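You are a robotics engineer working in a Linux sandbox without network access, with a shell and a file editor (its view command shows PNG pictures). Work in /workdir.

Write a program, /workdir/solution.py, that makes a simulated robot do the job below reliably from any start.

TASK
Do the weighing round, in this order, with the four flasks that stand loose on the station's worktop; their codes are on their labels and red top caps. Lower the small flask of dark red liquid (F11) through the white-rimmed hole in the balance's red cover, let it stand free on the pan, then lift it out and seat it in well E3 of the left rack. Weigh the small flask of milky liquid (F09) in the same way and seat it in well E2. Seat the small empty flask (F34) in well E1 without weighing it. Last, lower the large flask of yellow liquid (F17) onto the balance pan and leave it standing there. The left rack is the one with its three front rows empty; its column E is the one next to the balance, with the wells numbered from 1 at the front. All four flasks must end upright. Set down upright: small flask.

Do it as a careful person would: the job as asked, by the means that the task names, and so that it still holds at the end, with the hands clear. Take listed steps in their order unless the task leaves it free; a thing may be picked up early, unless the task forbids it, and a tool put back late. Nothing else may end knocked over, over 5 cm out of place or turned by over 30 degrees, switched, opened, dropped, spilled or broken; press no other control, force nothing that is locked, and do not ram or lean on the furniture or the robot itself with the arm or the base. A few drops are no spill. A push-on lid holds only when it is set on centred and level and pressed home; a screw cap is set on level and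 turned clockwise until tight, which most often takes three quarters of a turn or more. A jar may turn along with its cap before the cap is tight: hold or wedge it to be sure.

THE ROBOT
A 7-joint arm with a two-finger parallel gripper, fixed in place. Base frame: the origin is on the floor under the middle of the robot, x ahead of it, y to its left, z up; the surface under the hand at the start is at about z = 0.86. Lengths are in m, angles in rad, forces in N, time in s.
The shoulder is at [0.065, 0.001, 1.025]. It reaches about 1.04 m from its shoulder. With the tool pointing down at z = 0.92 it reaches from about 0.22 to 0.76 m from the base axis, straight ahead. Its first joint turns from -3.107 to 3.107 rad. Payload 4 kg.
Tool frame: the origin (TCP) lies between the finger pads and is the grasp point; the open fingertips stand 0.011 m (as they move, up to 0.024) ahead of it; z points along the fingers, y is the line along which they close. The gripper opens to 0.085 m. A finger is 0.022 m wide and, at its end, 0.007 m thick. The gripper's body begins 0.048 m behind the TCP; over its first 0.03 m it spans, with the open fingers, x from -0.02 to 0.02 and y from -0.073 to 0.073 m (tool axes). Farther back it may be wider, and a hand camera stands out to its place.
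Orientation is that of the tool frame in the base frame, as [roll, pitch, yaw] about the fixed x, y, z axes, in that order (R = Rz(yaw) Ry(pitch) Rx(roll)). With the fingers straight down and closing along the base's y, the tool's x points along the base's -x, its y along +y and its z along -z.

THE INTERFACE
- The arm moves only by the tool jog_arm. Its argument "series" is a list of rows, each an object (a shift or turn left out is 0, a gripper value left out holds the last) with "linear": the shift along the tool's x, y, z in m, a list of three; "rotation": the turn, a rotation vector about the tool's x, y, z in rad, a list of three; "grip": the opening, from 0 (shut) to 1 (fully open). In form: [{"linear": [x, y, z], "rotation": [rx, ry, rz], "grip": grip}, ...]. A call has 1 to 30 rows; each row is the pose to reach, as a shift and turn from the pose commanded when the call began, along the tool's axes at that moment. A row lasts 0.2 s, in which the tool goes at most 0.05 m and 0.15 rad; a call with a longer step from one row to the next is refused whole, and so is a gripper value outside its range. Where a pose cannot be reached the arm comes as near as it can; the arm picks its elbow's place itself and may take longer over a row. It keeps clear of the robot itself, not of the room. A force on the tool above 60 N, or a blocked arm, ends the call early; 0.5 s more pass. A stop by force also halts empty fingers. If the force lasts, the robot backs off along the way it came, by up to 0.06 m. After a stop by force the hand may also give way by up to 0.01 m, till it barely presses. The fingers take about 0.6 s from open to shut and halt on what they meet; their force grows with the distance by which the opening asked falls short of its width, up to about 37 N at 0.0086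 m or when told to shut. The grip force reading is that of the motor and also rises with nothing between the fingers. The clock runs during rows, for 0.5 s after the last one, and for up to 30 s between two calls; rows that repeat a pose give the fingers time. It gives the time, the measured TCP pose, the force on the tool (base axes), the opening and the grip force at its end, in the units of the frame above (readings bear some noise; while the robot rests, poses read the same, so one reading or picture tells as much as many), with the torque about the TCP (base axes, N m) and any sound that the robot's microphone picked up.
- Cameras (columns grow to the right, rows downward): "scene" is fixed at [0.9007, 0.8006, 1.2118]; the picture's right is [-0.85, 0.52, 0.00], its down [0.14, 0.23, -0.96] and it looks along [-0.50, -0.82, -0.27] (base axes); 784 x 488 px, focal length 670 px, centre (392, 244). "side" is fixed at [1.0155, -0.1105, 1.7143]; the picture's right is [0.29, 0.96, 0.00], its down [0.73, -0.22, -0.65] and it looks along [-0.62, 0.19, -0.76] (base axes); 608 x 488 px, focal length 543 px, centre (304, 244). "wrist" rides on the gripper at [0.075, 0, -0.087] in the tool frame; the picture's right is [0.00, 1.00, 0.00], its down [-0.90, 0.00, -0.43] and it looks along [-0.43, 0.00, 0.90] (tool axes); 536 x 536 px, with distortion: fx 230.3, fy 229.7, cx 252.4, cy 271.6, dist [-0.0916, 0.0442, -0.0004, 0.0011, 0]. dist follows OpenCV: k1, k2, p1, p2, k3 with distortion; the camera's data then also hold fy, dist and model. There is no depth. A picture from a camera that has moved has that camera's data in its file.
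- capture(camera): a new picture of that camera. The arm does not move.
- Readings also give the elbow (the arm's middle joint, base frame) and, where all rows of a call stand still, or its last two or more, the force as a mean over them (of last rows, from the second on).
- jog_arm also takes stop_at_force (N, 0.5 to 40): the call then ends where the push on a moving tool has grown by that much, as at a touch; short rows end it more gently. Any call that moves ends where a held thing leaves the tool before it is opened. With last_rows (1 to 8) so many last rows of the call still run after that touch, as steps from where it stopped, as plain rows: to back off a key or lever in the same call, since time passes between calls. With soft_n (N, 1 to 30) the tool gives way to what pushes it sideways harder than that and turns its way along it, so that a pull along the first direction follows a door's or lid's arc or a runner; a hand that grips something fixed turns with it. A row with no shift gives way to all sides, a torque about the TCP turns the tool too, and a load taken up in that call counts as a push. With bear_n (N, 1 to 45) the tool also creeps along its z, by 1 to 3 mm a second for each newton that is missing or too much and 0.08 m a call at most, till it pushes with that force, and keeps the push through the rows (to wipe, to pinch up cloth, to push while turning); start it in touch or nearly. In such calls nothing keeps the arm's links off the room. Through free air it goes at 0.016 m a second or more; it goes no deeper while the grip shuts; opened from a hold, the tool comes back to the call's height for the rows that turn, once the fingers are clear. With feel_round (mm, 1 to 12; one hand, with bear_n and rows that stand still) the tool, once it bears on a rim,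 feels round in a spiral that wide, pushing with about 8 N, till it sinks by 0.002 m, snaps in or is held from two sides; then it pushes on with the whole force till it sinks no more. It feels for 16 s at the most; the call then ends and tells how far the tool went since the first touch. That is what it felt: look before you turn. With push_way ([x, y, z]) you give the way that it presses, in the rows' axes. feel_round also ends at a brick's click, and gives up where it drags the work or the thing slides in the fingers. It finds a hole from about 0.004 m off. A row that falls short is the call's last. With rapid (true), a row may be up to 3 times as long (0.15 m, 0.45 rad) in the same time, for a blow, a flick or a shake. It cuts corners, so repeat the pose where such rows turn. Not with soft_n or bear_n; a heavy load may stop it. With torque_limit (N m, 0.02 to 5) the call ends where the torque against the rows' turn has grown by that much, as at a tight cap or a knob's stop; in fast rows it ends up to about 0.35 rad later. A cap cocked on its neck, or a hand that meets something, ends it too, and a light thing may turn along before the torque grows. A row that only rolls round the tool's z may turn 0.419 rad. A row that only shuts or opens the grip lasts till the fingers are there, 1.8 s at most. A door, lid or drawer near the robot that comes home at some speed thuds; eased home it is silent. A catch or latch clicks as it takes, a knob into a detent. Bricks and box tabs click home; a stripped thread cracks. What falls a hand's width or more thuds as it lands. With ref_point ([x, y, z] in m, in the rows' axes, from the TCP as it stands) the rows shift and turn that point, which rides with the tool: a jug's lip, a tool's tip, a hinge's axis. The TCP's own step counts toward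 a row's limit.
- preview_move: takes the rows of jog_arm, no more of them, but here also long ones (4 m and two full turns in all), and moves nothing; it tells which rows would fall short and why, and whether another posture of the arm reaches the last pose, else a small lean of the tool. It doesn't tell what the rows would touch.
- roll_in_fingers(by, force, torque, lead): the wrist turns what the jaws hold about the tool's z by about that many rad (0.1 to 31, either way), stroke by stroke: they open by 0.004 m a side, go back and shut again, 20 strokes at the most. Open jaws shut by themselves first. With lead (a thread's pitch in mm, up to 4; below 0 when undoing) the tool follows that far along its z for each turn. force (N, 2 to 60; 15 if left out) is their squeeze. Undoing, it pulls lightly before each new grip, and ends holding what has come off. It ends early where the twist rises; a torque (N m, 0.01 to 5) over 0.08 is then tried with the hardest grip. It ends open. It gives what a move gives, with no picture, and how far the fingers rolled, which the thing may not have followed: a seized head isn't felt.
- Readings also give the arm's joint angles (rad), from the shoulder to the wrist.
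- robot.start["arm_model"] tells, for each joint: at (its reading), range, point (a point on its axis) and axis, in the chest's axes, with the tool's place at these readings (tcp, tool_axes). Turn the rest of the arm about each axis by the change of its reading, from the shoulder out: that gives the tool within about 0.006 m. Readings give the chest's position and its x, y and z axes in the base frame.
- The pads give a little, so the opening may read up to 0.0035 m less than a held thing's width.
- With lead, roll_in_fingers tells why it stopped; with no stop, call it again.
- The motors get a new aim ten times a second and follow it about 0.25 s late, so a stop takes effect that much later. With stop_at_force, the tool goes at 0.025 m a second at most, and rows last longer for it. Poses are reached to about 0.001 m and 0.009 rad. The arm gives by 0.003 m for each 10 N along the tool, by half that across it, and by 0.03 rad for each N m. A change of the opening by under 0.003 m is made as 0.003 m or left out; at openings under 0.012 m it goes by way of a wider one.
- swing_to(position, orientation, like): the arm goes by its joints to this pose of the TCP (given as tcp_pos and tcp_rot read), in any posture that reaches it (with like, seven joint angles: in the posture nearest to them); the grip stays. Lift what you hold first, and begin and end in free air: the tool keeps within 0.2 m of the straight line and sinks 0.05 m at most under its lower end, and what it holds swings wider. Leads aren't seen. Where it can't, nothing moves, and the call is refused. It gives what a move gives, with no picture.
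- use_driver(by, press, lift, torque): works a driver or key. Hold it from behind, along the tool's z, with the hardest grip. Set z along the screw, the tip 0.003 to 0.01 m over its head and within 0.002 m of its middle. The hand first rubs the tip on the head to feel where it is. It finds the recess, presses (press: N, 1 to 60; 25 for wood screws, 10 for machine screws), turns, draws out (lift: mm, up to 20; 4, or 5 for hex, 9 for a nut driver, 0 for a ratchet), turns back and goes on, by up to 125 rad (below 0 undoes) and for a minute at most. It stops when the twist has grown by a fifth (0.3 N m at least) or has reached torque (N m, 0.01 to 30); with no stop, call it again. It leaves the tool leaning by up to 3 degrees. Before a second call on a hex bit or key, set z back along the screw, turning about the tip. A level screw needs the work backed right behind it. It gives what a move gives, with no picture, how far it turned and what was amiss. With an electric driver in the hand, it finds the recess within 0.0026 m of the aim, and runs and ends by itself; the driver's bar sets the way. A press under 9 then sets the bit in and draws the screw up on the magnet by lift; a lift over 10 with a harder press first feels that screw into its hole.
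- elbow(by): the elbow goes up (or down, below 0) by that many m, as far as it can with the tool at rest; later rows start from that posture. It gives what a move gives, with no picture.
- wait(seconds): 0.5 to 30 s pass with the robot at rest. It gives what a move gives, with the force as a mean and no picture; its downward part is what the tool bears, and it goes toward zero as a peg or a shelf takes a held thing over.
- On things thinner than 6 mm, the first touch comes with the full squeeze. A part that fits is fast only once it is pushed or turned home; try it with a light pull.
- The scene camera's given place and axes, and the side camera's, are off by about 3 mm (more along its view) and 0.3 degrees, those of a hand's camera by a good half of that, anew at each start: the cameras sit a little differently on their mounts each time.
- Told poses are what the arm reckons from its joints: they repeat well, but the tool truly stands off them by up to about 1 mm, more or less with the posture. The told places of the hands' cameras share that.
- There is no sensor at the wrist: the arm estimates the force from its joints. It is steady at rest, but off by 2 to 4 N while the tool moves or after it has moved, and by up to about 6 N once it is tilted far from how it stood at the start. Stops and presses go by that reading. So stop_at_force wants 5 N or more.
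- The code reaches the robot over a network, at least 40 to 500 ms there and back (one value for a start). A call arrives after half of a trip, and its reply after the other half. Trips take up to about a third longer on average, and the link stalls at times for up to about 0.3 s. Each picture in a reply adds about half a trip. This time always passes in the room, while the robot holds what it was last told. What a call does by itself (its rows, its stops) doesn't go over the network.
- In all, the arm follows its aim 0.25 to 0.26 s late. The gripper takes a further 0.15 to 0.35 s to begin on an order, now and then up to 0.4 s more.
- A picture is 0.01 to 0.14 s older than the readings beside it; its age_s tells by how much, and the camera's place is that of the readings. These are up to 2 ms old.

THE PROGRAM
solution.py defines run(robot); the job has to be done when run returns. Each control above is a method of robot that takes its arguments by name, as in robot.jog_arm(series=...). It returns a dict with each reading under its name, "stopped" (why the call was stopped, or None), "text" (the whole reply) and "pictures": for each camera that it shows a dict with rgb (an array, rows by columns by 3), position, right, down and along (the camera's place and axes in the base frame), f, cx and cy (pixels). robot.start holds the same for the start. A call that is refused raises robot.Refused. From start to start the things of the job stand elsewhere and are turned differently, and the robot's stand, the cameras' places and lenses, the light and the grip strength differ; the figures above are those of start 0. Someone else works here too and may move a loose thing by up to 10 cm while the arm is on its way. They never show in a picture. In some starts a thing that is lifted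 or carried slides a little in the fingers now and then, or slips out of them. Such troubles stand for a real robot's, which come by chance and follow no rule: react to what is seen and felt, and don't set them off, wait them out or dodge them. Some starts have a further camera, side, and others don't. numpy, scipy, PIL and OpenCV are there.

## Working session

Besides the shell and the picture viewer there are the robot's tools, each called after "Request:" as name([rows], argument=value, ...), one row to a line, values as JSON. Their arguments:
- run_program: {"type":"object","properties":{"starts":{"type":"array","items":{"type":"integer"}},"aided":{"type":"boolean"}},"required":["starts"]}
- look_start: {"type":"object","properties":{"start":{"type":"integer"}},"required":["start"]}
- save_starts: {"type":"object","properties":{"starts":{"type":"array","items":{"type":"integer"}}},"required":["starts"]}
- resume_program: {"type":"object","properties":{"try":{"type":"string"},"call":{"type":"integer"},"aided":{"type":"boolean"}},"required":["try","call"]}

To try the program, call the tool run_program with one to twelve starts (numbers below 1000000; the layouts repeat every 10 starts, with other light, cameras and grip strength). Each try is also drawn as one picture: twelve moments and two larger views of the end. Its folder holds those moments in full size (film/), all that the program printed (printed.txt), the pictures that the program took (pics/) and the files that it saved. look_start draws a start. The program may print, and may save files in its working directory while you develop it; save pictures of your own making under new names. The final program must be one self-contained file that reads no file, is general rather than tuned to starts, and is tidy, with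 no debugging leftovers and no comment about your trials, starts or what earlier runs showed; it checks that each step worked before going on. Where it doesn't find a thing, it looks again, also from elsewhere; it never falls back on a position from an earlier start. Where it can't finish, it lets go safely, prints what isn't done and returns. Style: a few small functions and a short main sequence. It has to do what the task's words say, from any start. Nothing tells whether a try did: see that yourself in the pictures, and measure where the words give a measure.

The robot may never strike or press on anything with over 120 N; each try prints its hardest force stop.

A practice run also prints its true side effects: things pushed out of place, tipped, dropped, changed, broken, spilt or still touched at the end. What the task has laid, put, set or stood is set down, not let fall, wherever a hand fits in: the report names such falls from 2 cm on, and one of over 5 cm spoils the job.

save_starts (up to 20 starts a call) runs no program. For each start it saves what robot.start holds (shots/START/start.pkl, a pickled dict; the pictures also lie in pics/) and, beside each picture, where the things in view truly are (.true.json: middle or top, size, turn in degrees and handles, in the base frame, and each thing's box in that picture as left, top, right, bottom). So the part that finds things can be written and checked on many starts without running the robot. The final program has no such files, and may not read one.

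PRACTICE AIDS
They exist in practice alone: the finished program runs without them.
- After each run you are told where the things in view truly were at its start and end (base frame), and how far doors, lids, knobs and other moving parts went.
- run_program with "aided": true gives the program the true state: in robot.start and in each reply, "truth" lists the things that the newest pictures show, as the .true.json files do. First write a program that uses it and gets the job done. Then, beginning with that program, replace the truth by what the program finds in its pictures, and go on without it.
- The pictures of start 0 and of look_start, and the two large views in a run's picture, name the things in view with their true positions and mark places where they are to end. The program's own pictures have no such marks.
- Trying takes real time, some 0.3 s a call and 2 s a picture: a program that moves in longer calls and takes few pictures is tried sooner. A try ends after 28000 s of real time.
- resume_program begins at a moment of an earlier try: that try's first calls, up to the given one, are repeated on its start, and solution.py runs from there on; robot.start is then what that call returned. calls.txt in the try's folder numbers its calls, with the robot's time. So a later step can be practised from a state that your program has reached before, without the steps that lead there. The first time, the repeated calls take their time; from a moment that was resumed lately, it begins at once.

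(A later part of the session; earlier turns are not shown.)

Request:
run_program(starts=[50,51,52,53,54,55,56,57,58,59])

```text
start 50: the program ran to its end; ended at 292 s after 117 calls; force stops 0; side effects: none; picture: runs/013_start50/film.png
truly, at the start (base frame, m): small fermentation flask middle [0.42, 0.046, 0.939], turned -177.0 degrees; balance pan top [0.75, -0.01, 0.961], turned -90.0 degrees; left rack well E3 top [0.77, 0.282, 0.893], turned -90.0 degrees; small fermentation flask middle [0.383, -0.17, 0.939], turned 137.0 degrees; left rack well E2 top [0.681, 0.282, 0.893], turned -90.0 degrees; small fermentation flask middle [0.439, 0.289, 0.939], turned 161.0 degrees; left rack well E1 top [0.592, 0.282, 0.893], turned -90.0 degrees; large fermentation flask middle [0.31, 0.194, 0.939], turned 97.0 degrees; vent cap middle [0.299, 0.193, 1.082], turned 97.0 degrees; vent cap middle [0.421, 0.035, 1.077], turned -177.0 degrees; airlock middle [0.299, 0.193, 1.044], turned 97.0 degrees; airlock middle [0.421, 0.035, 1.041], turned -177.0 degrees; vent cap middle [0.435, 0.279, 1.076], turned 161.0 degrees; airlock middle [0.435, 0.279, 1.041], turned 161.0 degrees; vent cap middle [0.375, -0.178, 1.082], turned 137.0 degrees; airlock middle [0.375, -0.178, 1.044], turned 137.0 degrees
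truly, at the end (base frame, m): small fermentation flask middle [0.779, 0.288, 0.972], turned 123.0 degrees; balance pan top [0.75, -0.01, 0.961], turned -90.0 degrees; left rack well E3 top [0.77, 0.282, 0.893], turned -90.0 degrees; small fermentation flask middle [0.692, 0.285, 0.972], turned 112.0 degrees; left rack well E2 top [0.681, 0.282, 0.893], turned -90.0 degrees; small fermentation flask middle [0.602, 0.275, 0.972], turned 61.0 degrees; left rack well E1 top [0.592, 0.282, 0.893], turned -90.0 degrees; large fermentation flask middle [0.754, -0.021, 1.04], turned 22.0 degrees; vent cap middle [0.75, -0.01, 1.183], turned 22.0 degrees; airlock middle [0.75, -0.01, 1.145], turned 22.0 degrees; vent cap middle [0.592, -0.368, 1.104], turned 132.0 degrees; airlock middle [0.592, -0.368, 1.067], turned 132.0 degrees; balance test key middle [0.583, -0.091, 0.928], slid to -0.0 (shut 0.0, open 0.002); balance log key middle [0.58, -0.12, 0.916], slid to -0.0 (shut 0.0, open 0.002); balance power key middle [0.583, 0.069, 0.928], slid to -0.0 (shut 0.0, open 0.002)
truly, parts that move: balance tare key slides from 0 (shut) to 2 (open) mm: -0 at the start, -0 to -0 on the way, -0 at the end; balance power key slides from 0 (shut) to 2 (open) mm: -0 at the start, -0 to -0 on the way, -0 at the end; balance test key slides from 0 (shut) to 2 (open) mm: -0 at the start, -0 to -0 on the way, -0 at the end; balance log key slides from 0 (shut) to 2 (open) mm: -0 at the start, -0 to -0 on the way, -0 at the end

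start 51: the program ran to its end; ended at 282 s after 126 calls; force stops 0; side effects: none; picture: runs/013_start51/film.png
truly, at the start (base frame, m): small fermentation flask middle [0.421, 0.037, 0.939], turned -23.0 degrees; balance pan top [0.7, -0.01, 0.961], turned -90.0 degrees; left rack well E3 top [0.72, 0.282, 0.893], turned -90.0 degrees; small fermentation flask middle [0.365, -0.199, 0.939], turned 140.0 degrees; left rack well E2 top [0.631, 0.282, 0.893], turned -90.0 degrees; small fermentation flask middle [0.26, 0.331, 0.939], turned -134.0 degrees; left rack well E1 top [0.542, 0.282, 0.893], turned -90.0 degrees; large fermentation flask middle [0.269, 0.2, 0.939], turned -136.0 degrees; vent cap middle [0.277, 0.192, 1.082], turned -136.0 degrees; airlock middle [0.277, 0.192, 1.044], turned -136.0 degrees; vent cap middle [0.425, 0.047, 1.077], turned -23.0 degrees; airlock middle [0.425, 0.047, 1.041], turned -23.0 degrees; vent cap middle [0.268, 0.323, 1.076], turned -134.0 degrees; airlock middle [0.268, 0.323, 1.041], turned -134.0 degrees; balance power key middle [0.533, 0.069, 0.928], slid to -0.0 (shut 0.0, open 0.002); balance tare key middle [0.53, 0.1, 0.916], slid to -0.0 (shut 0.0, open 0.002)
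truly, at the end (base frame, m): small fermentation flask middle [0.71, 0.282, 0.972], turned -88.0 degrees; balance pan top [0.7, -0.01, 0.961], turned -90.0 degrees; left rack well E3 top [0.72, 0.282, 0.893], turned -90.0 degrees; small fermentation flask middle [0.64, 0.289, 0.972], turned 126.0 degrees; left rack well E2 top [0.631, 0.282, 0.893], turned -90.0 degrees; small fermentation flask middle [0.552, 0.278, 0.972], turned 70.0 degrees; left rack well E1 top [0.542, 0.282, 0.893], turned -90.0 degrees; large fermentation flask middle [0.707, -0.002, 1.04], turned 144.0 degrees; vent cap middle [0.7, -0.011, 1.183], turned 144.0 degrees; airlock middle [0.7, -0.011, 1.145], turned 144.0 degrees; vent cap middle [0.542, -0.368, 1.104], turned 132.0 degrees; airlock middle [0.542, -0.368, 1.067], turned 132.0 degrees; balance test key middle [0.533, -0.091, 0.928], slid to -0.0 (shut 0.0, open 0.002); balance log key middle [0.53, -0.12, 0.916], slid to -0.0 (shut 0.0, open 0.002); vent cap middle [0.542, -0.457, 1.103], turned 130.0 degrees; balance power key middle [0.533, 0.069, 0.928], slid to -0.0 (shut 0.0, open 0.002)
truly, parts that move: balance power key slides from 0 (shut) to 2 (open) mm: -0 at the start, -0 to -0 on the way, -0 at the end; balance tare key slides from 0 (shut) to 2 (open) mm: -0 at the start, -0 to -0 on the way, -0 at the end; balance test key slides from 0 (shut) to 2 (open) mm: -0 at the start, -0 to -0 on the way, -0 at the end; balance log key slides from 0 (shut) to 2 (open) mm: -0 at the start, -0 to -0 on the way, -0 at the end

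start 52: the program ran to its end; ended at 248 s after 115 calls; force stops 0; side effects: none; picture: runs/013_start52/film.png
truly, at the start (base frame, m): small fermentation flask middle [0.391, 0.042, 0.939], turned 141.0 degrees; balance pan top [0.8, -0.01, 0.961], turned -90.0 degrees; left rack well E3 top [0.82, 0.282, 0.893], turned -90.0 degrees; small fermentation flask middle [0.478, -0.192, 0.939], turned -73.0 degrees; small fermentation flask middle [0.432, 0.297, 0.939], turned -160.0 degrees; large fermentation flask middle [0.461, 0.169, 0.939], turned -141.0 degrees; vent cap middle [0.489, -0.189, 1.082], turned -73.0 degrees; airlock middle [0.489, -0.189, 1.044], turned -73.0 degrees; vent cap middle [0.384, 0.033, 1.077], turned 141.0 degrees; airlock middle [0.384, 0.033, 1.041], turned 141.0 degrees; vent cap middle [0.468, 0.16, 1.082], turned -141.0 degrees; vent cap middle [0.642, -0.368, 1.104], turned 132.0 degrees; airlock middle [0.468, 0.16, 1.044], turned -141.0 degrees; airlock middle [0.642, -0.368, 1.067], turned 132.0 degrees; balance test key middle [0.633, -0.091, 0.928], slid to -0.0 (shut 0.0, open 0.002); balance log key middle [0.63, -0.12, 0.916], slid to -0.0 (shut 0.0, open 0.002)
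truly, at the end (base frame, m): small fermentation flask middle [0.831, 0.278, 0.972], turned 71.0 degrees; balance pan top [0.8, -0.01, 0.961], turned -90.0 degrees; left rack well E3 top [0.82, 0.282, 0.893], turned -90.0 degrees; small fermentation flask middle [0.725, 0.271, 0.972], turned -23.0 degrees; small fermentation flask middle [0.64, 0.293, 0.972], turned -165.0 degrees; large fermentation flask middle [0.799, 0.002, 1.04], turned -176.0 degrees; vent cap middle [0.8, -0.01, 1.183], turned -176.0 degrees; vent cap middle [0.642, -0.368, 1.104], turned 132.0 degrees; airlock middle [0.8, -0.01, 1.145], turned -176.0 degrees; balance test key middle [0.633, -0.091, 0.928], slid to -0.0 (shut 0.0, open 0.002); airlock middle [0.642, -0.368, 1.067], turned 132.0 degrees; balance log key middle [0.63, -0.12, 0.916], slid to -0.0 (shut 0.0, open 0.002)
truly, parts that move: balance test key slides from 0 (shut) to 2 (open) mm: -0 at the start, -0 to -0 on the way, -0 at the end; balance log key slides from 0 (shut) to 2 (open) mm: -0 at the start, -0 to -0 on the way, -0 at the end; balance power key slides from 0 (shut) to 2 (open) mm: -0 at the start, -0 to -0 on the way, -0 at the end; balance tare key slides from 0 (shut) to 2 (open) mm: -0 at the start, -0 to -0 on the way, -0 at the end

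start 53: the program ran to its end; ended at 270 s after 124 calls; force stops 0; side effects: none; picture: runs/013_start53/film.png
truly, at the start (base frame, m): small fermentation flask middle [0.307, 0.054, 0.939], turned -36.0 degrees; small fermentation flask middle [0.466, -0.126, 0.939], turned 111.0 degrees; small fermentation flask middle [0.401, 0.293, 0.939], turned 157.0 degrees; large fermentation flask middle [0.435, 0.177, 0.939], turned -62.0 degrees; vent cap middle [0.313, 0.063, 1.077], turned -36.0 degrees; airlock middle [0.313, 0.063, 1.041], turned -36.0 degrees; vent cap middle [0.445, 0.182, 1.082], turned -62.0 degrees; airlock middle [0.445, 0.182, 1.044], turned -62.0 degrees; vent cap middle [0.396, 0.283, 1.076], turned 157.0 degrees; vent cap middle [0.456, -0.13, 1.082], turned 111.0 degrees; airlock middle [0.396, 0.283, 1.041], turned 157.0 degrees; airlock middle [0.456, -0.13, 1.044], turned 111.0 degrees; balance power key middle [0.583, 0.069, 0.928], slid to -0.0 (shut 0.0, open 0.002); balance tare key middle [0.58, 0.1, 0.916], slid to -0.0 (shut 0.0, open 0.002); balance test key middle [0.583, -0.091, 0.928], slid to -0.0 (shut 0.0, open 0.002); balance log key middle [0.58, -0.12, 0.916], slid to -0.0 (shut 0.0, open 0.002)
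truly, at the end (base frame, m): small fermentation flask middle [0.761, 0.287, 0.972], turned -121.0 degrees; left rack well E3 top [0.77, 0.282, 0.893], turned -90.0 degrees; small fermentation flask middle [0.691, 0.277, 0.972], turned 60.0 degrees; left rack well E2 top [0.681, 0.282, 0.893], turned -90.0 degrees; small fermentation flask middle [0.592, 0.293, 0.972], turned -174.0 degrees; large fermentation flask middle [0.74, -0.014, 1.04], turned -72.0 degrees; vent cap middle [0.593, 0.282, 1.109], turned -174.0 degrees; airlock middle [0.593, 0.282, 1.074], turned -174.0 degrees; vent cap middle [0.751, -0.011, 1.183], turned -72.0 degrees; airlock middle [0.751, -0.011, 1.145], turned -72.0 degrees; vent cap middle [0.681, 0.283, 1.115], turned 60.0 degrees; airlock middle [0.681, 0.283, 1.077], turned 60.0 degrees; balance power key middle [0.583, 0.069, 0.928], slid to -0.0 (shut 0.0, open 0.002); balance tare key middle [0.58, 0.1, 0.916], slid to -0.0 (shut 0.0, open 0.002); balance test key middle [0.583, -0.091, 0.928], slid to -0.0 (shut 0.0, open 0.002)
truly, parts that move: balance power key slides from 0 (shut) to 2 (open) mm: -0 at the start, -0 to -0 on the way, -0 at the end; balance tare key slides from 0 (shut) to 2 (open) mm: -0 at the start, -0 to -0 on the way, -0 at the end; balance test key slides from 0 (shut) to 2 (open) mm: -0 at the start, -0 to -0 on the way, -0 at the end; balance log key slides from 0 (shut) to 2 (open) mm: -0 at the start, -0 to -0 on the way, -0 at the end

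start 54: the program ran to its end; ended at 246 s after 117 calls; force stops 0; side effects: none; picture: runs/013_start54/film.png
truly, at the start (base frame, m): small fermentation flask middle [0.203, -0.174, 0.939], turned -176.0 degrees; small fermentation flask middle [0.092, -0.393, 0.939], turned 5.0 degrees; left rack well E2 top [0.646, -0.247, 0.893], turned -135.0 degrees; small fermentation flask middle [0.493, -0.05, 0.939], turned -20.0 degrees; left rack well E1 top [0.583, -0.184, 0.893], turned -135.0 degrees; large fermentation flask middle [0.411, -0.125, 0.939], turned 33.0 degrees; vent cap middle [0.091, -0.382, 1.082], turned 5.0 degrees; airlock middle [0.091, -0.382, 1.044], turned 5.0 degrees; vent cap middle [0.204, -0.185, 1.077], turned -176.0 degrees; airlock middle [0.204, -0.185, 1.041], turned -176.0 degrees; balance test key middle [0.312, -0.441, 0.928], slid to -0.0 (shut 0.0, open 0.002); balance log key middle [0.29, -0.459, 0.916], slid to -0.0 (shut 0.0, open 0.002); vent cap middle [0.405, -0.115, 1.082], turned 33.0 degrees; vent cap middle [0.123, -0.644, 1.104], turned 87.0 degrees; airlock middle [0.123, -0.644, 1.067], turned 87.0 degrees; airlock middle [0.405, -0.115, 1.044], turned 33.0 degrees
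truly, at the end (base frame, m): small fermentation flask middle [0.697, -0.305, 0.972], turned -112.0 degrees; small fermentation flask middle [0.656, -0.248, 0.972], turned 90.0 degrees; left rack well E2 top [0.646, -0.247, 0.893], turned -135.0 degrees; small fermentation flask middle [0.583, -0.196, 0.972], turned 5.0 degrees; left rack well E1 top [0.583, -0.184, 0.893], turned -135.0 degrees; large fermentation flask middle [0.492, -0.512, 1.04], turned 28.0 degrees; vent cap middle [0.582, -0.185, 1.109], turned 5.0 degrees; airlock middle [0.582, -0.185, 1.074], turned 5.0 degrees; vent cap middle [0.487, -0.502, 1.183], turned 28.0 degrees; vent cap middle [0.645, -0.248, 1.115], turned 90.0 degrees; airlock middle [0.487, -0.502, 1.145], turned 28.0 degrees; airlock middle [0.645, -0.248, 1.077], turned 90.0 degrees; balance power key middle [0.426, -0.328, 0.928], slid to -0.0 (shut 0.0, open 0.002); vent cap middle [0.707, -0.309, 1.11], turned -112.0 degrees; balance tare key middle [0.445, -0.304, 0.916], slid to -0.0 (shut 0.0, open 0.002); airlock middle [0.707, -0.309, 1.074], turned -112.0 degrees
truly, parts that move: balance test key slides from 0 (shut) to 2 (open) mm: -0 at the start, -0 to -0 on the way, -0 at the end; balance log key slides from 0 (shut) to 2 (open) mm: -0 at the start, -0 to -0 on the way, -0 at the end; balance power key slides from 0 (shut) to 2 (open) mm: -0 at the start, -0 to -0 on the way, -0 at the end; balance tare key slides from 0 (shut) to 2 (open) mm: -0 at the start, -0 to -0 on the way, -0 at the end

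start 55: the program ran to its end; ended at 261 s after 132 calls; force stops 0; side effects: none; picture: runs/013_start55/film.png
truly, at the start (base frame, m): small fermentation flask middle [0.489, -0.088, 0.939], turned -84.0 degrees; balance pan top [0.8, -0.01, 0.961], turned -90.0 degrees; left rack well E3 top [0.82, 0.282, 0.893], turned -90.0 degrees; small fermentation flask middle [0.383, -0.206, 0.939], turned 179.0 degrees; left rack well E2 top [0.731, 0.282, 0.893], turned -90.0 degrees; small fermentation flask middle [0.449, 0.285, 0.939], turned 83.0 degrees; large fermentation flask middle [0.379, 0.116, 0.939], turned -39.0 degrees; vent cap middle [0.386, 0.125, 1.082], turned -39.0 degrees; airlock middle [0.386, 0.125, 1.044], turned -39.0 degrees; vent cap middle [0.5, -0.087, 1.077], turned -84.0 degrees; airlock middle [0.5, -0.087, 1.041], turned -84.0 degrees; vent cap middle [0.383, -0.217, 1.082], turned 179.0 degrees; vent cap middle [0.438, 0.287, 1.076], turned 83.0 degrees; airlock middle [0.383, -0.217, 1.044], turned 179.0 degrees; airlock middle [0.438, 0.287, 1.041], turned 83.0 degrees; balance power key middle [0.633, 0.069, 0.928], slid to -0.0 (shut 0.0, open 0.002)
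truly, at the end (base frame, m): small fermentation flask middle [0.819, 0.269, 0.972], turned -9.0 degrees; balance pan top [0.8, -0.01, 0.961], turned -90.0 degrees; left rack well E3 top [0.82, 0.282, 0.893], turned -90.0 degrees; small fermentation flask middle [0.736, 0.29, 0.972], turned 160.0 degrees; left rack well E2 top [0.731, 0.282, 0.893], turned -90.0 degrees; small fermentation flask middle [0.652, 0.276, 0.972], turned 63.0 degrees; large fermentation flask middle [0.788, -0.01, 1.04], turned -90.0 degrees; vent cap middle [0.8, -0.01, 1.183], turned -90.0 degrees; vent cap middle [0.642, -0.368, 1.104], turned 132.0 degrees; airlock middle [0.8, -0.01, 1.145], turned -90.0 degrees; balance test key middle [0.633, -0.091, 0.928], slid to -0.0 (shut 0.0, open 0.002); airlock middle [0.642, -0.368, 1.067], turned 132.0 degrees
truly, parts that move: balance power key slides from 0 (shut) to 2 (open) mm: -0 at the start, -0 to -0 on the way, -0 at the end; balance tare key slides from 0 (shut) to 2 (open) mm: -0 at the start, -0 to -0 on the way, -0 at the end; balance test key slides from 0 (shut) to 2 (open) mm: -0 at the start, -0 to -0 on the way, -0 at the end; balance log key slides from 0 (shut) to 2 (open) mm: -0 at the start, -0 to -0 on the way, -0 at the end

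start 56: the program ran to its end; ended at 278 s after 121 calls; force stops 0; side effects: none; picture: runs/013_start56/film.png
truly, at the start (base frame, m): small fermentation flask middle [0.276, -0.069, 0.939], turned -39.0 degrees; balance pan top [0.7, -0.01, 0.961], turned -90.0 degrees; left rack well E3 top [0.72, 0.282, 0.893], turned -90.0 degrees; small fermentation flask middle [0.373, -0.135, 0.939], turned -2.0 degrees; small fermentation flask middle [0.432, 0.353, 0.939], turned 124.0 degrees; large fermentation flask middle [0.296, 0.177, 0.939], turned 37.0 degrees; vent cap middle [0.289, 0.186, 1.082], turned 37.0 degrees; airlock middle [0.289, 0.186, 1.044], turned 37.0 degrees; vent cap middle [0.423, 0.347, 1.076], turned 124.0 degrees; airlock middle [0.423, 0.347, 1.041], turned 124.0 degrees; vent cap middle [0.283, -0.06, 1.077], turned -39.0 degrees; airlock middle [0.283, -0.06, 1.041], turned -39.0 degrees; balance tare key middle [0.53, 0.1, 0.916], slid to -0.0 (shut 0.0, open 0.002)
truly, at the end (base frame, m): small fermentation flask middle [0.726, 0.272, 0.972], turned 37.0 degrees; balance pan top [0.7, -0.01, 0.961], turned -90.0 degrees; left rack well E3 top [0.72, 0.282, 0.893], turned -90.0 degrees; small fermentation flask middle [0.625, 0.274, 0.972], turned -37.0 degrees; small fermentation flask middle [0.553, 0.287, 0.972], turned 109.0 degrees; large fermentation flask middle [0.692, -0.019, 1.04], turned -38.0 degrees; vent cap middle [0.699, -0.01, 1.183], turned -38.0 degrees; airlock middle [0.699, -0.01, 1.145], turned -38.0 degrees; vent cap middle [0.542, -0.368, 1.104], turned 132.0 degrees; airlock middle [0.542, -0.368, 1.067], turned 132.0 degrees; balance test key middle [0.533, -0.091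, 0.928], slid to -0.0 (shut 0.0, open 0.002); balance log key middle [0.53, -0.12, 0.916], slid to -0.0 (shut 0.0, open 0.002); vent cap middle [0.542, -0.457, 1.103], turned 130.0 degrees; balance power key middle [0.533, 0.069, 0.928], slid to -0.0 (shut 0.0, open 0.002)
truly, parts that move: balance tare key slides from 0 (shut) to 2 (open) mm: -0 at the start, -0 to -0 on the way, -0 at the end; balance power key slides from 0 (shut) to 2 (open) mm: -0 at the start, -0 to -0 on the way, -0 at the end; balance test key slides from 0 (shut) to 2 (open) mm: -0 at the start, -0 to -0 on the way, -0 at the end; balance log key slides from 0 (shut) to 2 (open) mm: -0 at the start, -0 to -0 on the way, -0 at the end

start 57: the program ran to its end; ended at 243 s after 123 calls; force stops 0; side effects: none; picture: runs/013_start57/film.png
truly, at the start (base frame, m): small fermentation flask middle [0.463, 0.098, 0.939], turned 157.0 degrees; balance pan top [0.75, 0.04, 0.961], turned -90.0 degrees; left rack well E3 top [0.77, 0.332, 0.893], turned -90.0 degrees; small fermentation flask middle [0.463, -0.203, 0.939], turned 20.0 degrees; small fermentation flask middle [0.361, 0.389, 0.939], turned -131.0 degrees; large fermentation flask middle [0.362, 0.233, 0.939], turned -81.0 degrees; vent cap middle [0.459, 0.088, 1.077], turned 157.0 degrees; vent cap middle [0.373, 0.235, 1.082], turned -81.0 degrees; airlock middle [0.459, 0.088, 1.041], turned 157.0 degrees; airlock middle [0.373, 0.235, 1.044], turned -81.0 degrees; vent cap middle [0.369, 0.382, 1.076], turned -131.0 degrees; airlock middle [0.369, 0.382, 1.041], turned -131.0 degrees; balance power key middle [0.583, 0.119, 0.928], slid to -0.0 (shut 0.0, open 0.002); vent cap middle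 [0.459, -0.192, 1.082], turned 20.0 degrees; balance tare key middle [0.58, 0.15, 0.916], slid to -0.0 (shut 0.0, open 0.002); airlock middle [0.459, -0.192, 1.044], turned 20.0 degrees
truly, at the end (base frame, m): small fermentation flask middle [0.781, 0.335, 0.972], turned 97.0 degrees; balance pan top [0.75, 0.04, 0.961], turned -90.0 degrees; left rack well E3 top [0.77, 0.332, 0.893], turned -90.0 degrees; small fermentation flask middle [0.691, 0.326, 0.972], turned 64.0 degrees; small fermentation flask middle [0.589, 0.343, 0.972], turned -156.0 degrees; large fermentation flask middle [0.742, 0.05, 1.04], turned -136.0 degrees; vent cap middle [0.592, -0.318, 1.104], turned 132.0 degrees; vent cap middle [0.75, 0.042, 1.183], turned -136.0 degrees; airlock middle [0.75, 0.042, 1.145], turned -136.0 degrees; airlock middle [0.592, -0.318, 1.067], turned 132.0 degrees; balance test key middle [0.583, -0.041, 0.928], slid to -0.0 (shut 0.0, open 0.002); balance log key middle [0.58, -0.07, 0.916], slid to -0.0 (shut 0.0, open 0.002); vent cap middle [0.592, -0.407, 1.103], turned 130.0 degrees
truly, parts that move: balance power key slides from 0 (shut) to 2 (open) mm: -0 at the start, -0 to -0 on the way, -0 at the end; balance tare key slides from 0 (shut) to 2 (open) mm: -0 at the start, -0 to -0 on the way, -0 at the end; balance test key slides from 0 (shut) to 2 (open) mm: -0 at the start, -0 to -0 on the way, -0 at the end; balance log key slides from 0 (shut) to 2 (open) mm: -0 at the start, -0 to -0 on the way, -0 at the end

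start 58: the program ran to its end; ended at 261 s after 129 calls; force stops 0; side effects: none; picture: runs/013_start58/film.png
truly, at the start (base frame, m): small fermentation flask middle [0.314, -0.145, 0.939], turned -151.0 degrees; balance pan top [0.75, -0.06, 0.961], turned -90.0 degrees; left rack well E3 top [0.77, 0.232, 0.893], turned -90.0 degrees; small fermentation flask middle [0.485, -0.277, 0.939], turned 146.0 degrees; left rack well E2 top [0.681, 0.232, 0.893], turned -90.0 degrees; small fermentation flask middle [0.376, 0.223, 0.939], turned 162.0 degrees; left rack well E1 top [0.592, 0.232, 0.893], turned -90.0 degrees; large fermentation flask middle [0.364, 0.107, 0.939], turned -116.0 degrees; vent cap middle [0.319, -0.155, 1.077], turned -151.0 degrees; airlock middle [0.319, -0.155, 1.041], turned -151.0 degrees; vent cap middle [0.374, 0.102, 1.082], turned -116.0 degrees; airlock middle [0.374, 0.102, 1.044], turned -116.0 degrees; vent cap middle [0.479, -0.286, 1.082], turned 146.0 degrees; airlock middle [0.479, -0.286, 1.044], turned 146.0 degrees; vent cap middle [0.373, 0.212, 1.076], turned 162.0 degrees; airlock middle [0.373, 0.212, 1.041], turned 162.0 degrees
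truly, at the end (base frame, m): small fermentation flask middle [0.77, 0.241, 0.972], turned 169.0 degrees; balance pan top [0.75, -0.06, 0.961], turned -90.0 degrees; left rack well E3 top [0.77, 0.232, 0.893], turned -90.0 degrees; small fermentation flask middle [0.687, 0.24, 0.972], turned 146.0 degrees; left rack well E2 top [0.681, 0.232, 0.893], turned -90.0 degrees; small fermentation flask middle [0.59, 0.242, 0.972], turned -167.0 degrees; left rack well E1 top [0.592, 0.232, 0.893], turned -90.0 degrees; large fermentation flask middle [0.74, -0.058, 1.04], turned -107.0 degrees; vent cap middle [0.593, 0.231, 1.109], turned -167.0 degrees; airlock middle [0.593, 0.231, 1.074], turned -167.0 degrees; vent cap middle [0.751, -0.061, 1.183], turned -107.0 degrees; vent cap middle [0.68, 0.231, 1.115], turned 146.0 degrees; airlock middle [0.751, -0.061, 1.145], turned -107.0 degrees; airlock middle [0.68, 0.231, 1.077], turned 146.0 degrees; balance power key middle [0.583, 0.019, 0.928], slid to -0.0 (shut 0.0, open 0.002); balance tare key middle [0.58, 0.05, 0.916], slid to -0.0 (shut 0.0, open 0.002)
truly, parts that move: balance tare key slides from 0 (shut) to 2 (open) mm: -0 at the start, -0 to -0 on the way, -0 at the end; balance power key slides from 0 (shut) to 2 (open) mm: -0 at the start, -0 to -0 on the way, -0 at the end; balance test key slides from 0 (shut) to 2 (open) mm: -0 at the start, -0 to -0 on the way, -0 at the end; balance log key slides from 0 (shut) to 2 (open) mm: -0 at the start, -0 to -0 on the way, -0 at the end

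start 59: the program ran to its end; ended at 251 s after 123 calls; force stops 0; side effects: none; picture: runs/013_start59/film.png
truly, at the start (base frame, m): small fermentation flask middle [0.463, -0.001, 0.939], turned -4.0 degrees; left rack well E3 top [0.77, 0.332, 0.893], turned -90.0 degrees; small fermentation flask middle [0.432, -0.155, 0.939], turned 159.0 degrees; left rack well E2 top [0.681, 0.332, 0.893], turned -90.0 degrees; small fermentation flask middle [0.38, 0.4, 0.939], turned 142.0 degrees; left rack well E1 top [0.592, 0.332, 0.893], turned -90.0 degrees; large fermentation flask middle [0.314, 0.216, 0.939], turned 96.0 degrees; vent cap middle [0.303, 0.215, 1.082], turned 96.0 degrees; airlock middle [0.303, 0.215, 1.044], turned 96.0 degrees; vent cap middle [0.373, 0.391, 1.076], turned 142.0 degrees; airlock middle [0.373, 0.391, 1.041], turned 142.0 degrees; vent cap middle [0.464, 0.01, 1.077], turned -4.0 degrees; airlock middle [0.464, 0.01, 1.041], turned -4.0 degrees
truly, at the end (base frame, m): small fermentation flask middle [0.761, 0.324, 0.972], turned -50.0 degrees; left rack well E3 top [0.77, 0.332, 0.893], turned -90.0 degrees; small fermentation flask middle [0.673, 0.339, 0.972], turned -131.0 degrees; left rack well E2 top [0.681, 0.332, 0.893], turned -90.0 degrees; small fermentation flask middle [0.603, 0.332, 0.972], turned 92.0 degrees; left rack well E1 top [0.592, 0.332, 0.893], turned -90.0 degrees; large fermentation flask middle [0.755, 0.03, 1.04], turned 26.0 degrees; vent cap middle [0.592, -0.318, 1.104], turned 132.0 degrees; vent cap middle [0.75, 0.04, 1.183], turned 26.0 degrees; airlock middle [0.75, 0.04, 1.145], turned 26.0 degrees; airlock middle [0.592, -0.318, 1.067], turned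 132.0 degrees; balance test key middle [0.583, -0.041, 0.928], slid to -0.0 (shut 0.0, open 0.002); balance log key middle [0.58, -0.07, 0.916], slid to -0.0 (shut 0.0, open 0.002); vent cap middle [0.592, -0.407, 1.103], turned 130.0 degrees
truly, parts that move: balance test key slides from 0 (shut) to 2 (open) mm: -0 at the start, -0 to -0 on the way, -0 at the end; balance log key slides from 0 (shut) to 2 (open) mm: -0 at the start, -0 to -0 on the way, -0 at the end; balance tare key slides from 0 (shut) to 2 (open) mm: -0 at the start, -0 to -0 on the way, -0 at the end; balance power key slides from 0 (shut) to 2 (open) mm: -0 at the start, -0 to -0 on the way, -0 at the end
```

```bash
cd /workdir; for s in 50 51 52 53 54 55 56 57 58 59; do echo "== $s: $(cat runs/013_start$s/printed.txt | head -5)"; done; ls runs/013_start50; head -40 runs/013_start50/calls.txt
```

```text
== 50: 
== 51: 
== 52: 
== 53: 
== 54: 
== 55: 
== 56: 
== 57: 
== 58: 
== 59: 
calls.txt
film
film.png
pics
printed.txt
solution.py
1 1.1 s jog_arm
2 9.3 s swing_to
3 9.7 s capture
4 12.7 s jog_arm
5 13.1 s capture
6 16.3 s jog_arm
7 16.7 s capture
8 21.4 s jog_arm
9 21.7 s capture
10 25.3 s jog_arm
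11 25.7 s capture
12 36.4 s jog_arm
13 36.9 s capture
14 42.0 s jog_arm
15 42.4 s capture
16 50.1 s swing_to
17 51.7 s jog_arm
18 52.2 s capture
19 54.1 s jog_arm
20 59.6 s jog_arm
21 60.1 s capture
22 62.9 s jog_arm
23 65.2 s jog_arm
24 65.6 s capture
25 70.5 s jog_arm
26 70.8 s capture
27 77.2 s jog_arm
28 77.6 s capture
29 79.5 s jog_arm
30 81.4 s jog_arm
31 81.8 s capture
32 84.0 s wait
33 84.4 s capture
34 85.8 s jog_arm
35 91.3 s jog_arm
36 91.9 s capture
37 94.7 s jog_arm
38 96.4 s jog_arm
39 96.7 s capture
40 101.0 s jog_arm
```

View /workdir/runs/013_start55/film.png

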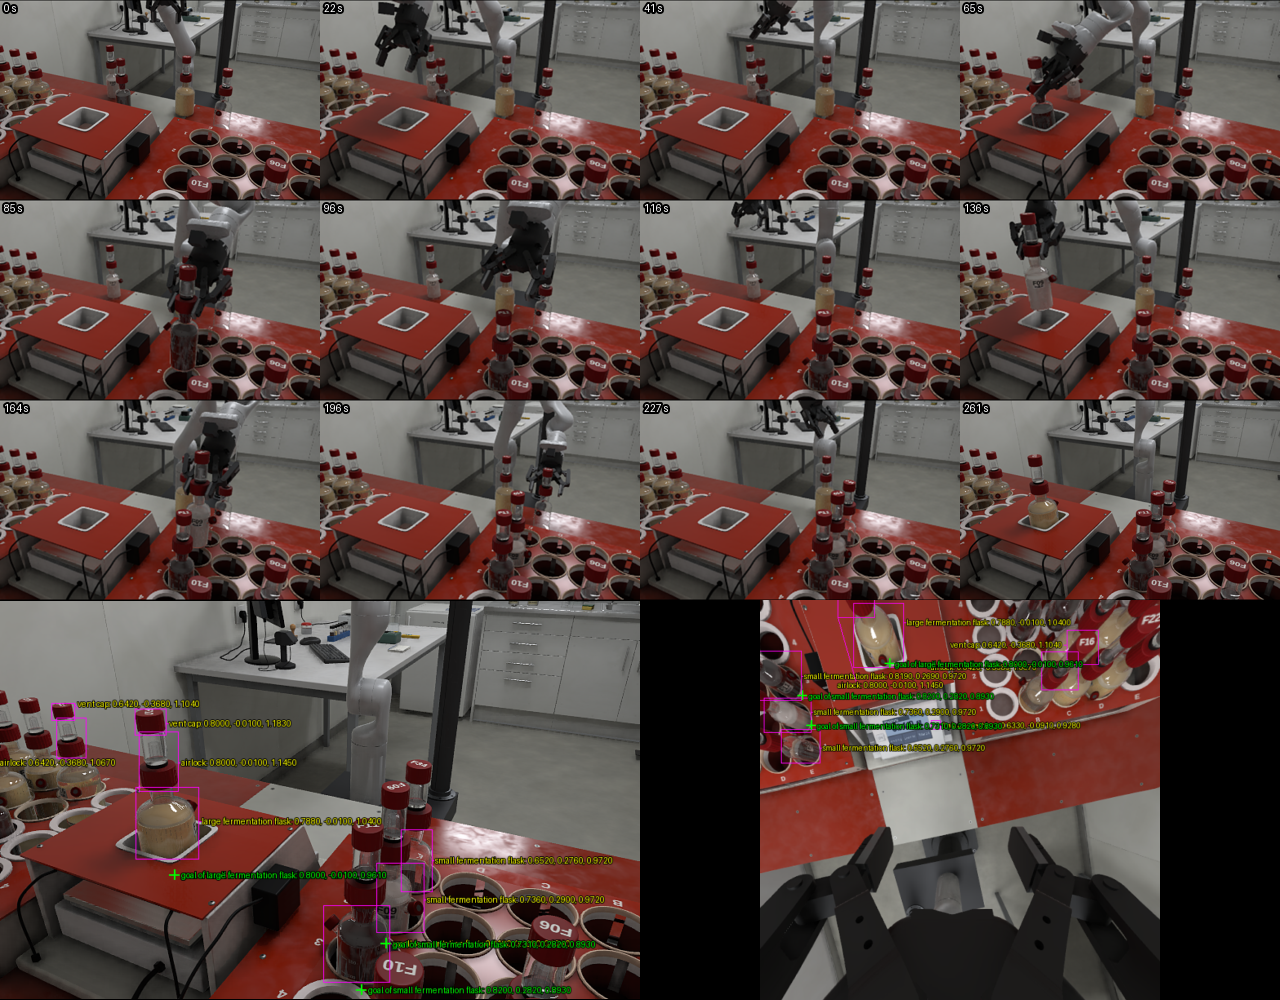

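```bash
cd /workdir && ls runs/013_start50/pics | head -8; ls runs/013_start50/film; sed -n 28,48p runs/013_start50/calls.txt | tr '\n' ';'; echo; for s in 50 51 52 53 54 55 56 57 58 59; do echo -n "$s: "; awk '{print $4}' runs/013_start$s/calls.txt | sort | uniq -c | tr '\n' ' '; echo; done
```

```text
000_scene.json
000_scene.png
000_side.json
000_side.png
000_wrist.json
000_wrist.png
004_wrist.json
004_wrist.png
00_0s.png
01_21s.png
02_42s.png
03_65s.png
04_84s.png
05_108s.png
06_128s.png
07_159s.png
08_191s.png
09_228s.png
10_258s.png
11_292s.png
28 77.6 s capture;29 79.5 s jog_arm;30 81.4 s jog_arm;31 81.8 s capture;32 84.0 s wait;33 84.4 s capture;34 85.8 s jog_arm;35 91.3 s jog_arm;36 91.9 s capture;37 94.7 s jog_arm;38 96.4 s jog_arm;39 96.7 s capture;40 101.0 s jog_arm;41 101.4 s capture;42 107.6 s jog_arm;43 108.0 s capture;44 110.7 s jog_arm;45 112.7 s jog_arm;46 113.0 s capture;47 119.3 s jog_arm;48 119.6 s capture;
50:      46 capture      63 jog_arm       5 swing_to       3 wait 
51:      50 capture      68 jog_arm       5 swing_to       3 wait 
52:      45 capture      62 jog_arm       5 swing_to       3 wait 
53:      49 capture       1 elbow      66 jog_arm       5 swing_to       3 wait 
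54:      46 capture      63 jog_arm       5 swing_to       3 wait 
55:      53 capture      71 jog_arm       5 swing_to       3 wait 
56:      48 capture      65 jog_arm       5 swing_to       3 wait 
57:      49 capture      66 jog_arm       5 swing_to       3 wait 
58:      52 capture      69 jog_arm       5 swing_to       3 wait 
59:      49 capture      66 jog_arm       5 swing_to       3 wait 
```

```bash
cd /workdir && python3 - <<'EOF'
import os
from PIL import Image, ImageDraw
W=256
sheet=Image.new('RGB',(W*6+ 2*320, 5*W))
for i,s in enumerate(range(50,60)):
    d=f'runs/013_start{s}'
    calls=[l.split() for l in open(d+'/calls.txt')]
    waits=[int(c[0]) for c in calls if c[3]=='wait']
    x0=(i%2)*(3*W+320); y0=(i//2)*W
    for k,w in enumerate(waits):
        p=f'{d}/pics/{w:03d}_wrist.png'
        im=Image.open(p).convert('RGB').crop((120,130,390,400)).resize((W,W))
        ImageDraw.Draw(im).text((4,4),f'{s} pan {k+1}',fill='yellow')
        sheet.paste(im,(x0+k*W,y0))
    last=sorted(os.listdir(d+'/film'))[-1]
    im=Image.open(f'{d}/film/{last}').convert('RGB'); im.thumbnail((320,W))
    sheet.paste(im,(x0+3*W,y0))
sheet.save('my/final_check.png'); print(sheet.size)
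EOF
```

```text
Traceback (most recent call last):
  File "<stdin>", line 12, in <module>
FileNotFoundError: [Errno 2] No such file or directory: 'runs/013_start50/pics/065_wrist.png'
```

View /workdir/my/final_check.png

```text
The path /workdir/my/final_check.png does not exist. Please provide a valid path.
```

```bash
cd /workdir && ls runs/013_start50/pics/*.png | xargs -n1 basename | tr '\n' ' '; echo; grep wait runs/013_start50/calls.txt; grep capture runs/013_start50/calls.txt | awk '{print $1}' | tr '\n' ' '
```

```text
000_scene.png 000_side.png 000_wrist.png 004_wrist.png 006_wrist.png 009_wrist.png 012_wrist.png 014_wrist.png 017_wrist.png 020_wrist.png 024_wrist.png 028_wrist.png 032_wrist.png 035_wrist.png 038_wrist.png 041_wrist.png 044_wrist.png 048_wrist.png 052_wrist.png 054_wrist.png 057_wrist.png 060_wrist.png 063_wrist.png 067_wrist.png 071_wrist.png 074_wrist.png 077_wrist.png 079_wrist.png 083_wrist.png 085_wrist.png 089_wrist.png 092_wrist.png 095_wrist.png 097_wrist.png 101_wrist.png 103_wrist.png 107_wrist.png 110_wrist.png 114_wrist.png 117_wrist.png 119_wrist.png 122_wrist.png 125_wrist.png 128_wrist.png 132_wrist.png 135_wrist.png 138_wrist.png 140_wrist.png 143_wrist.png 
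32 84.0 s wait
65 163.8 s wait
116 288.1 s wait
3 5 7 9 11 13 15 18 21 24 26 28 31 33 36 39 41 43 46 48 51 54 57 59 61 64 66 69 72 74 76 79 81 84 87 90 92 94 97 99 102 105 108 110 112 115 
```

```bash
cd /workdir && python3 - <<'EOF'
import os,glob
from PIL import Image, ImageDraw
W=220
sheet=Image.new('RGB',(W*6+ 2*350, 5*W))
for i,s in enumerate(range(50,60)):
    d=f'runs/013_start{s}'
    calls=[l.split()[3] for l in open(d+'/calls.txt')]
    pics=sorted(glob.glob(d+'/pics/*_wrist.png'))[1:]
    assert len(pics)==calls.count('capture')
    x0=(i%2)*(3*W+350); y0=(i//2)*W
    for k,w in enumerate([j for j,c in enumerate(calls) if c=='wait']):
        p=pics[calls[:w].count('capture')-1]
        im=Image.open(p).convert('RGB').crop((110,190,400,480)).resize((W,W))
        ImageDraw.Draw(im).text((4,4),f'{s} pan {k+1}',fill='yellow')
        sheet.paste(im,(x0+k*W,y0))
    last=sorted(os.listdir(d+'/film'))[-1]
    im=Image.open(f'{d}/film/{last}').convert('RGB'); im.thumbnail((350,W))
    sheet.paste(im,(x0+3*W,y0))
sheet.save('my/final_check.png'); print(sheet.size)
EOF
```

```text
(2020, 1100)
```

View /workdir/my/final_check.png

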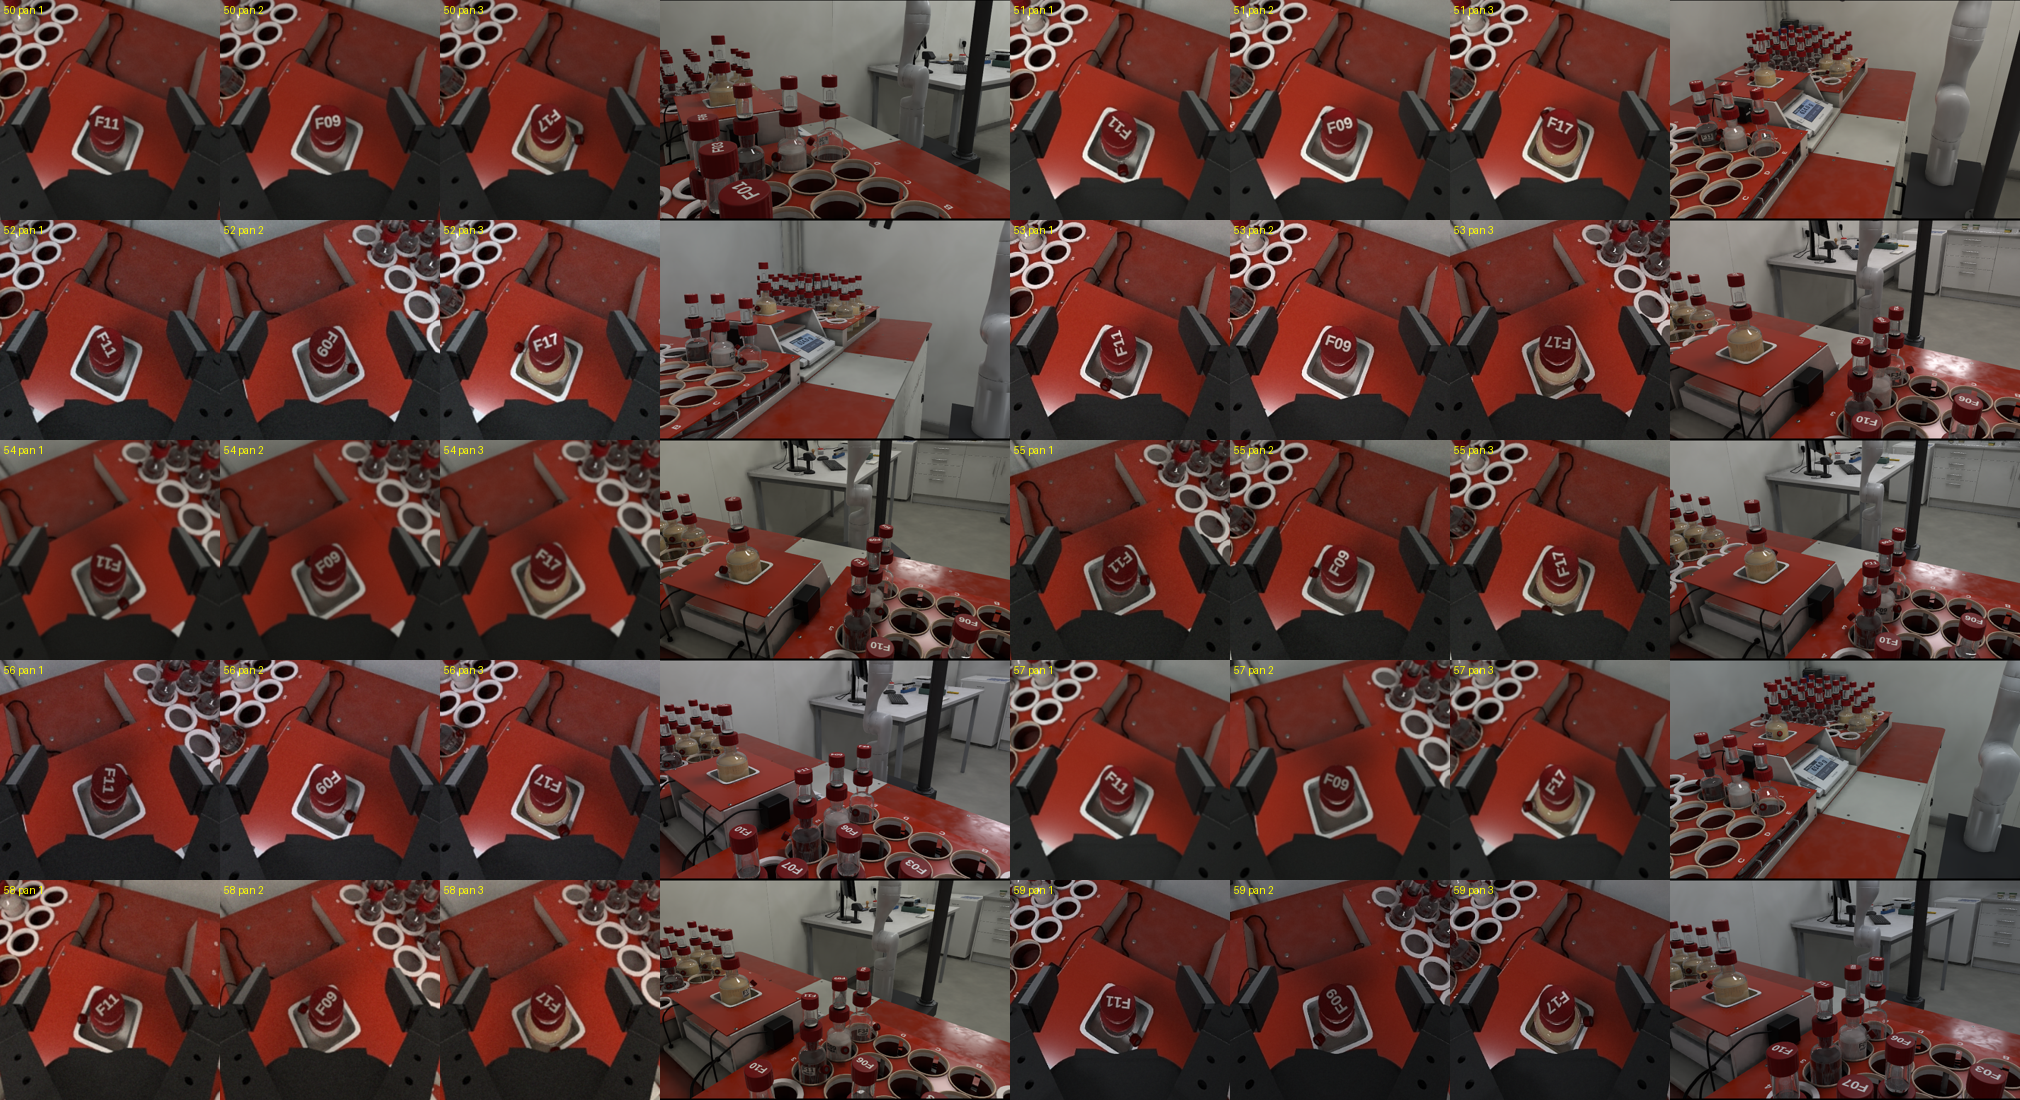

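```bash
cd /workdir && cmp solution.py runs/013_start59/solution.py && echo "same file as tried"; grep -n "open(\|truth\|pickle\|np.save\|imwrite" solution.py; tail -18 solution.py
```

```text
same file as tried
        self.arm.retreat()


def run(robot):
    steps = [("F11", "pan"), ("F11", "E3"), ("F09", "pan"), ("F09", "E2"), ("F34", "E1"), ("F17", "pan")]
    bench = Bench(Arm(robot))
    try:
        bench.find_station()
        while steps:
            bench.bring(*steps[0])
            if steps.pop(0)[1] == "pan":
                bench.arm.wait(1.0)
    except (Trouble, robot.Refused) as trouble:
        print(f"Stopped: {trouble}. Not done: " + ", ".join(f"{code} to {seat}" for code, seat in steps))
    try:
        bench.withdraw()
    except (Trouble, robot.Refused) as trouble:
        print(f"The hand could not be withdrawn: {trouble}")
```

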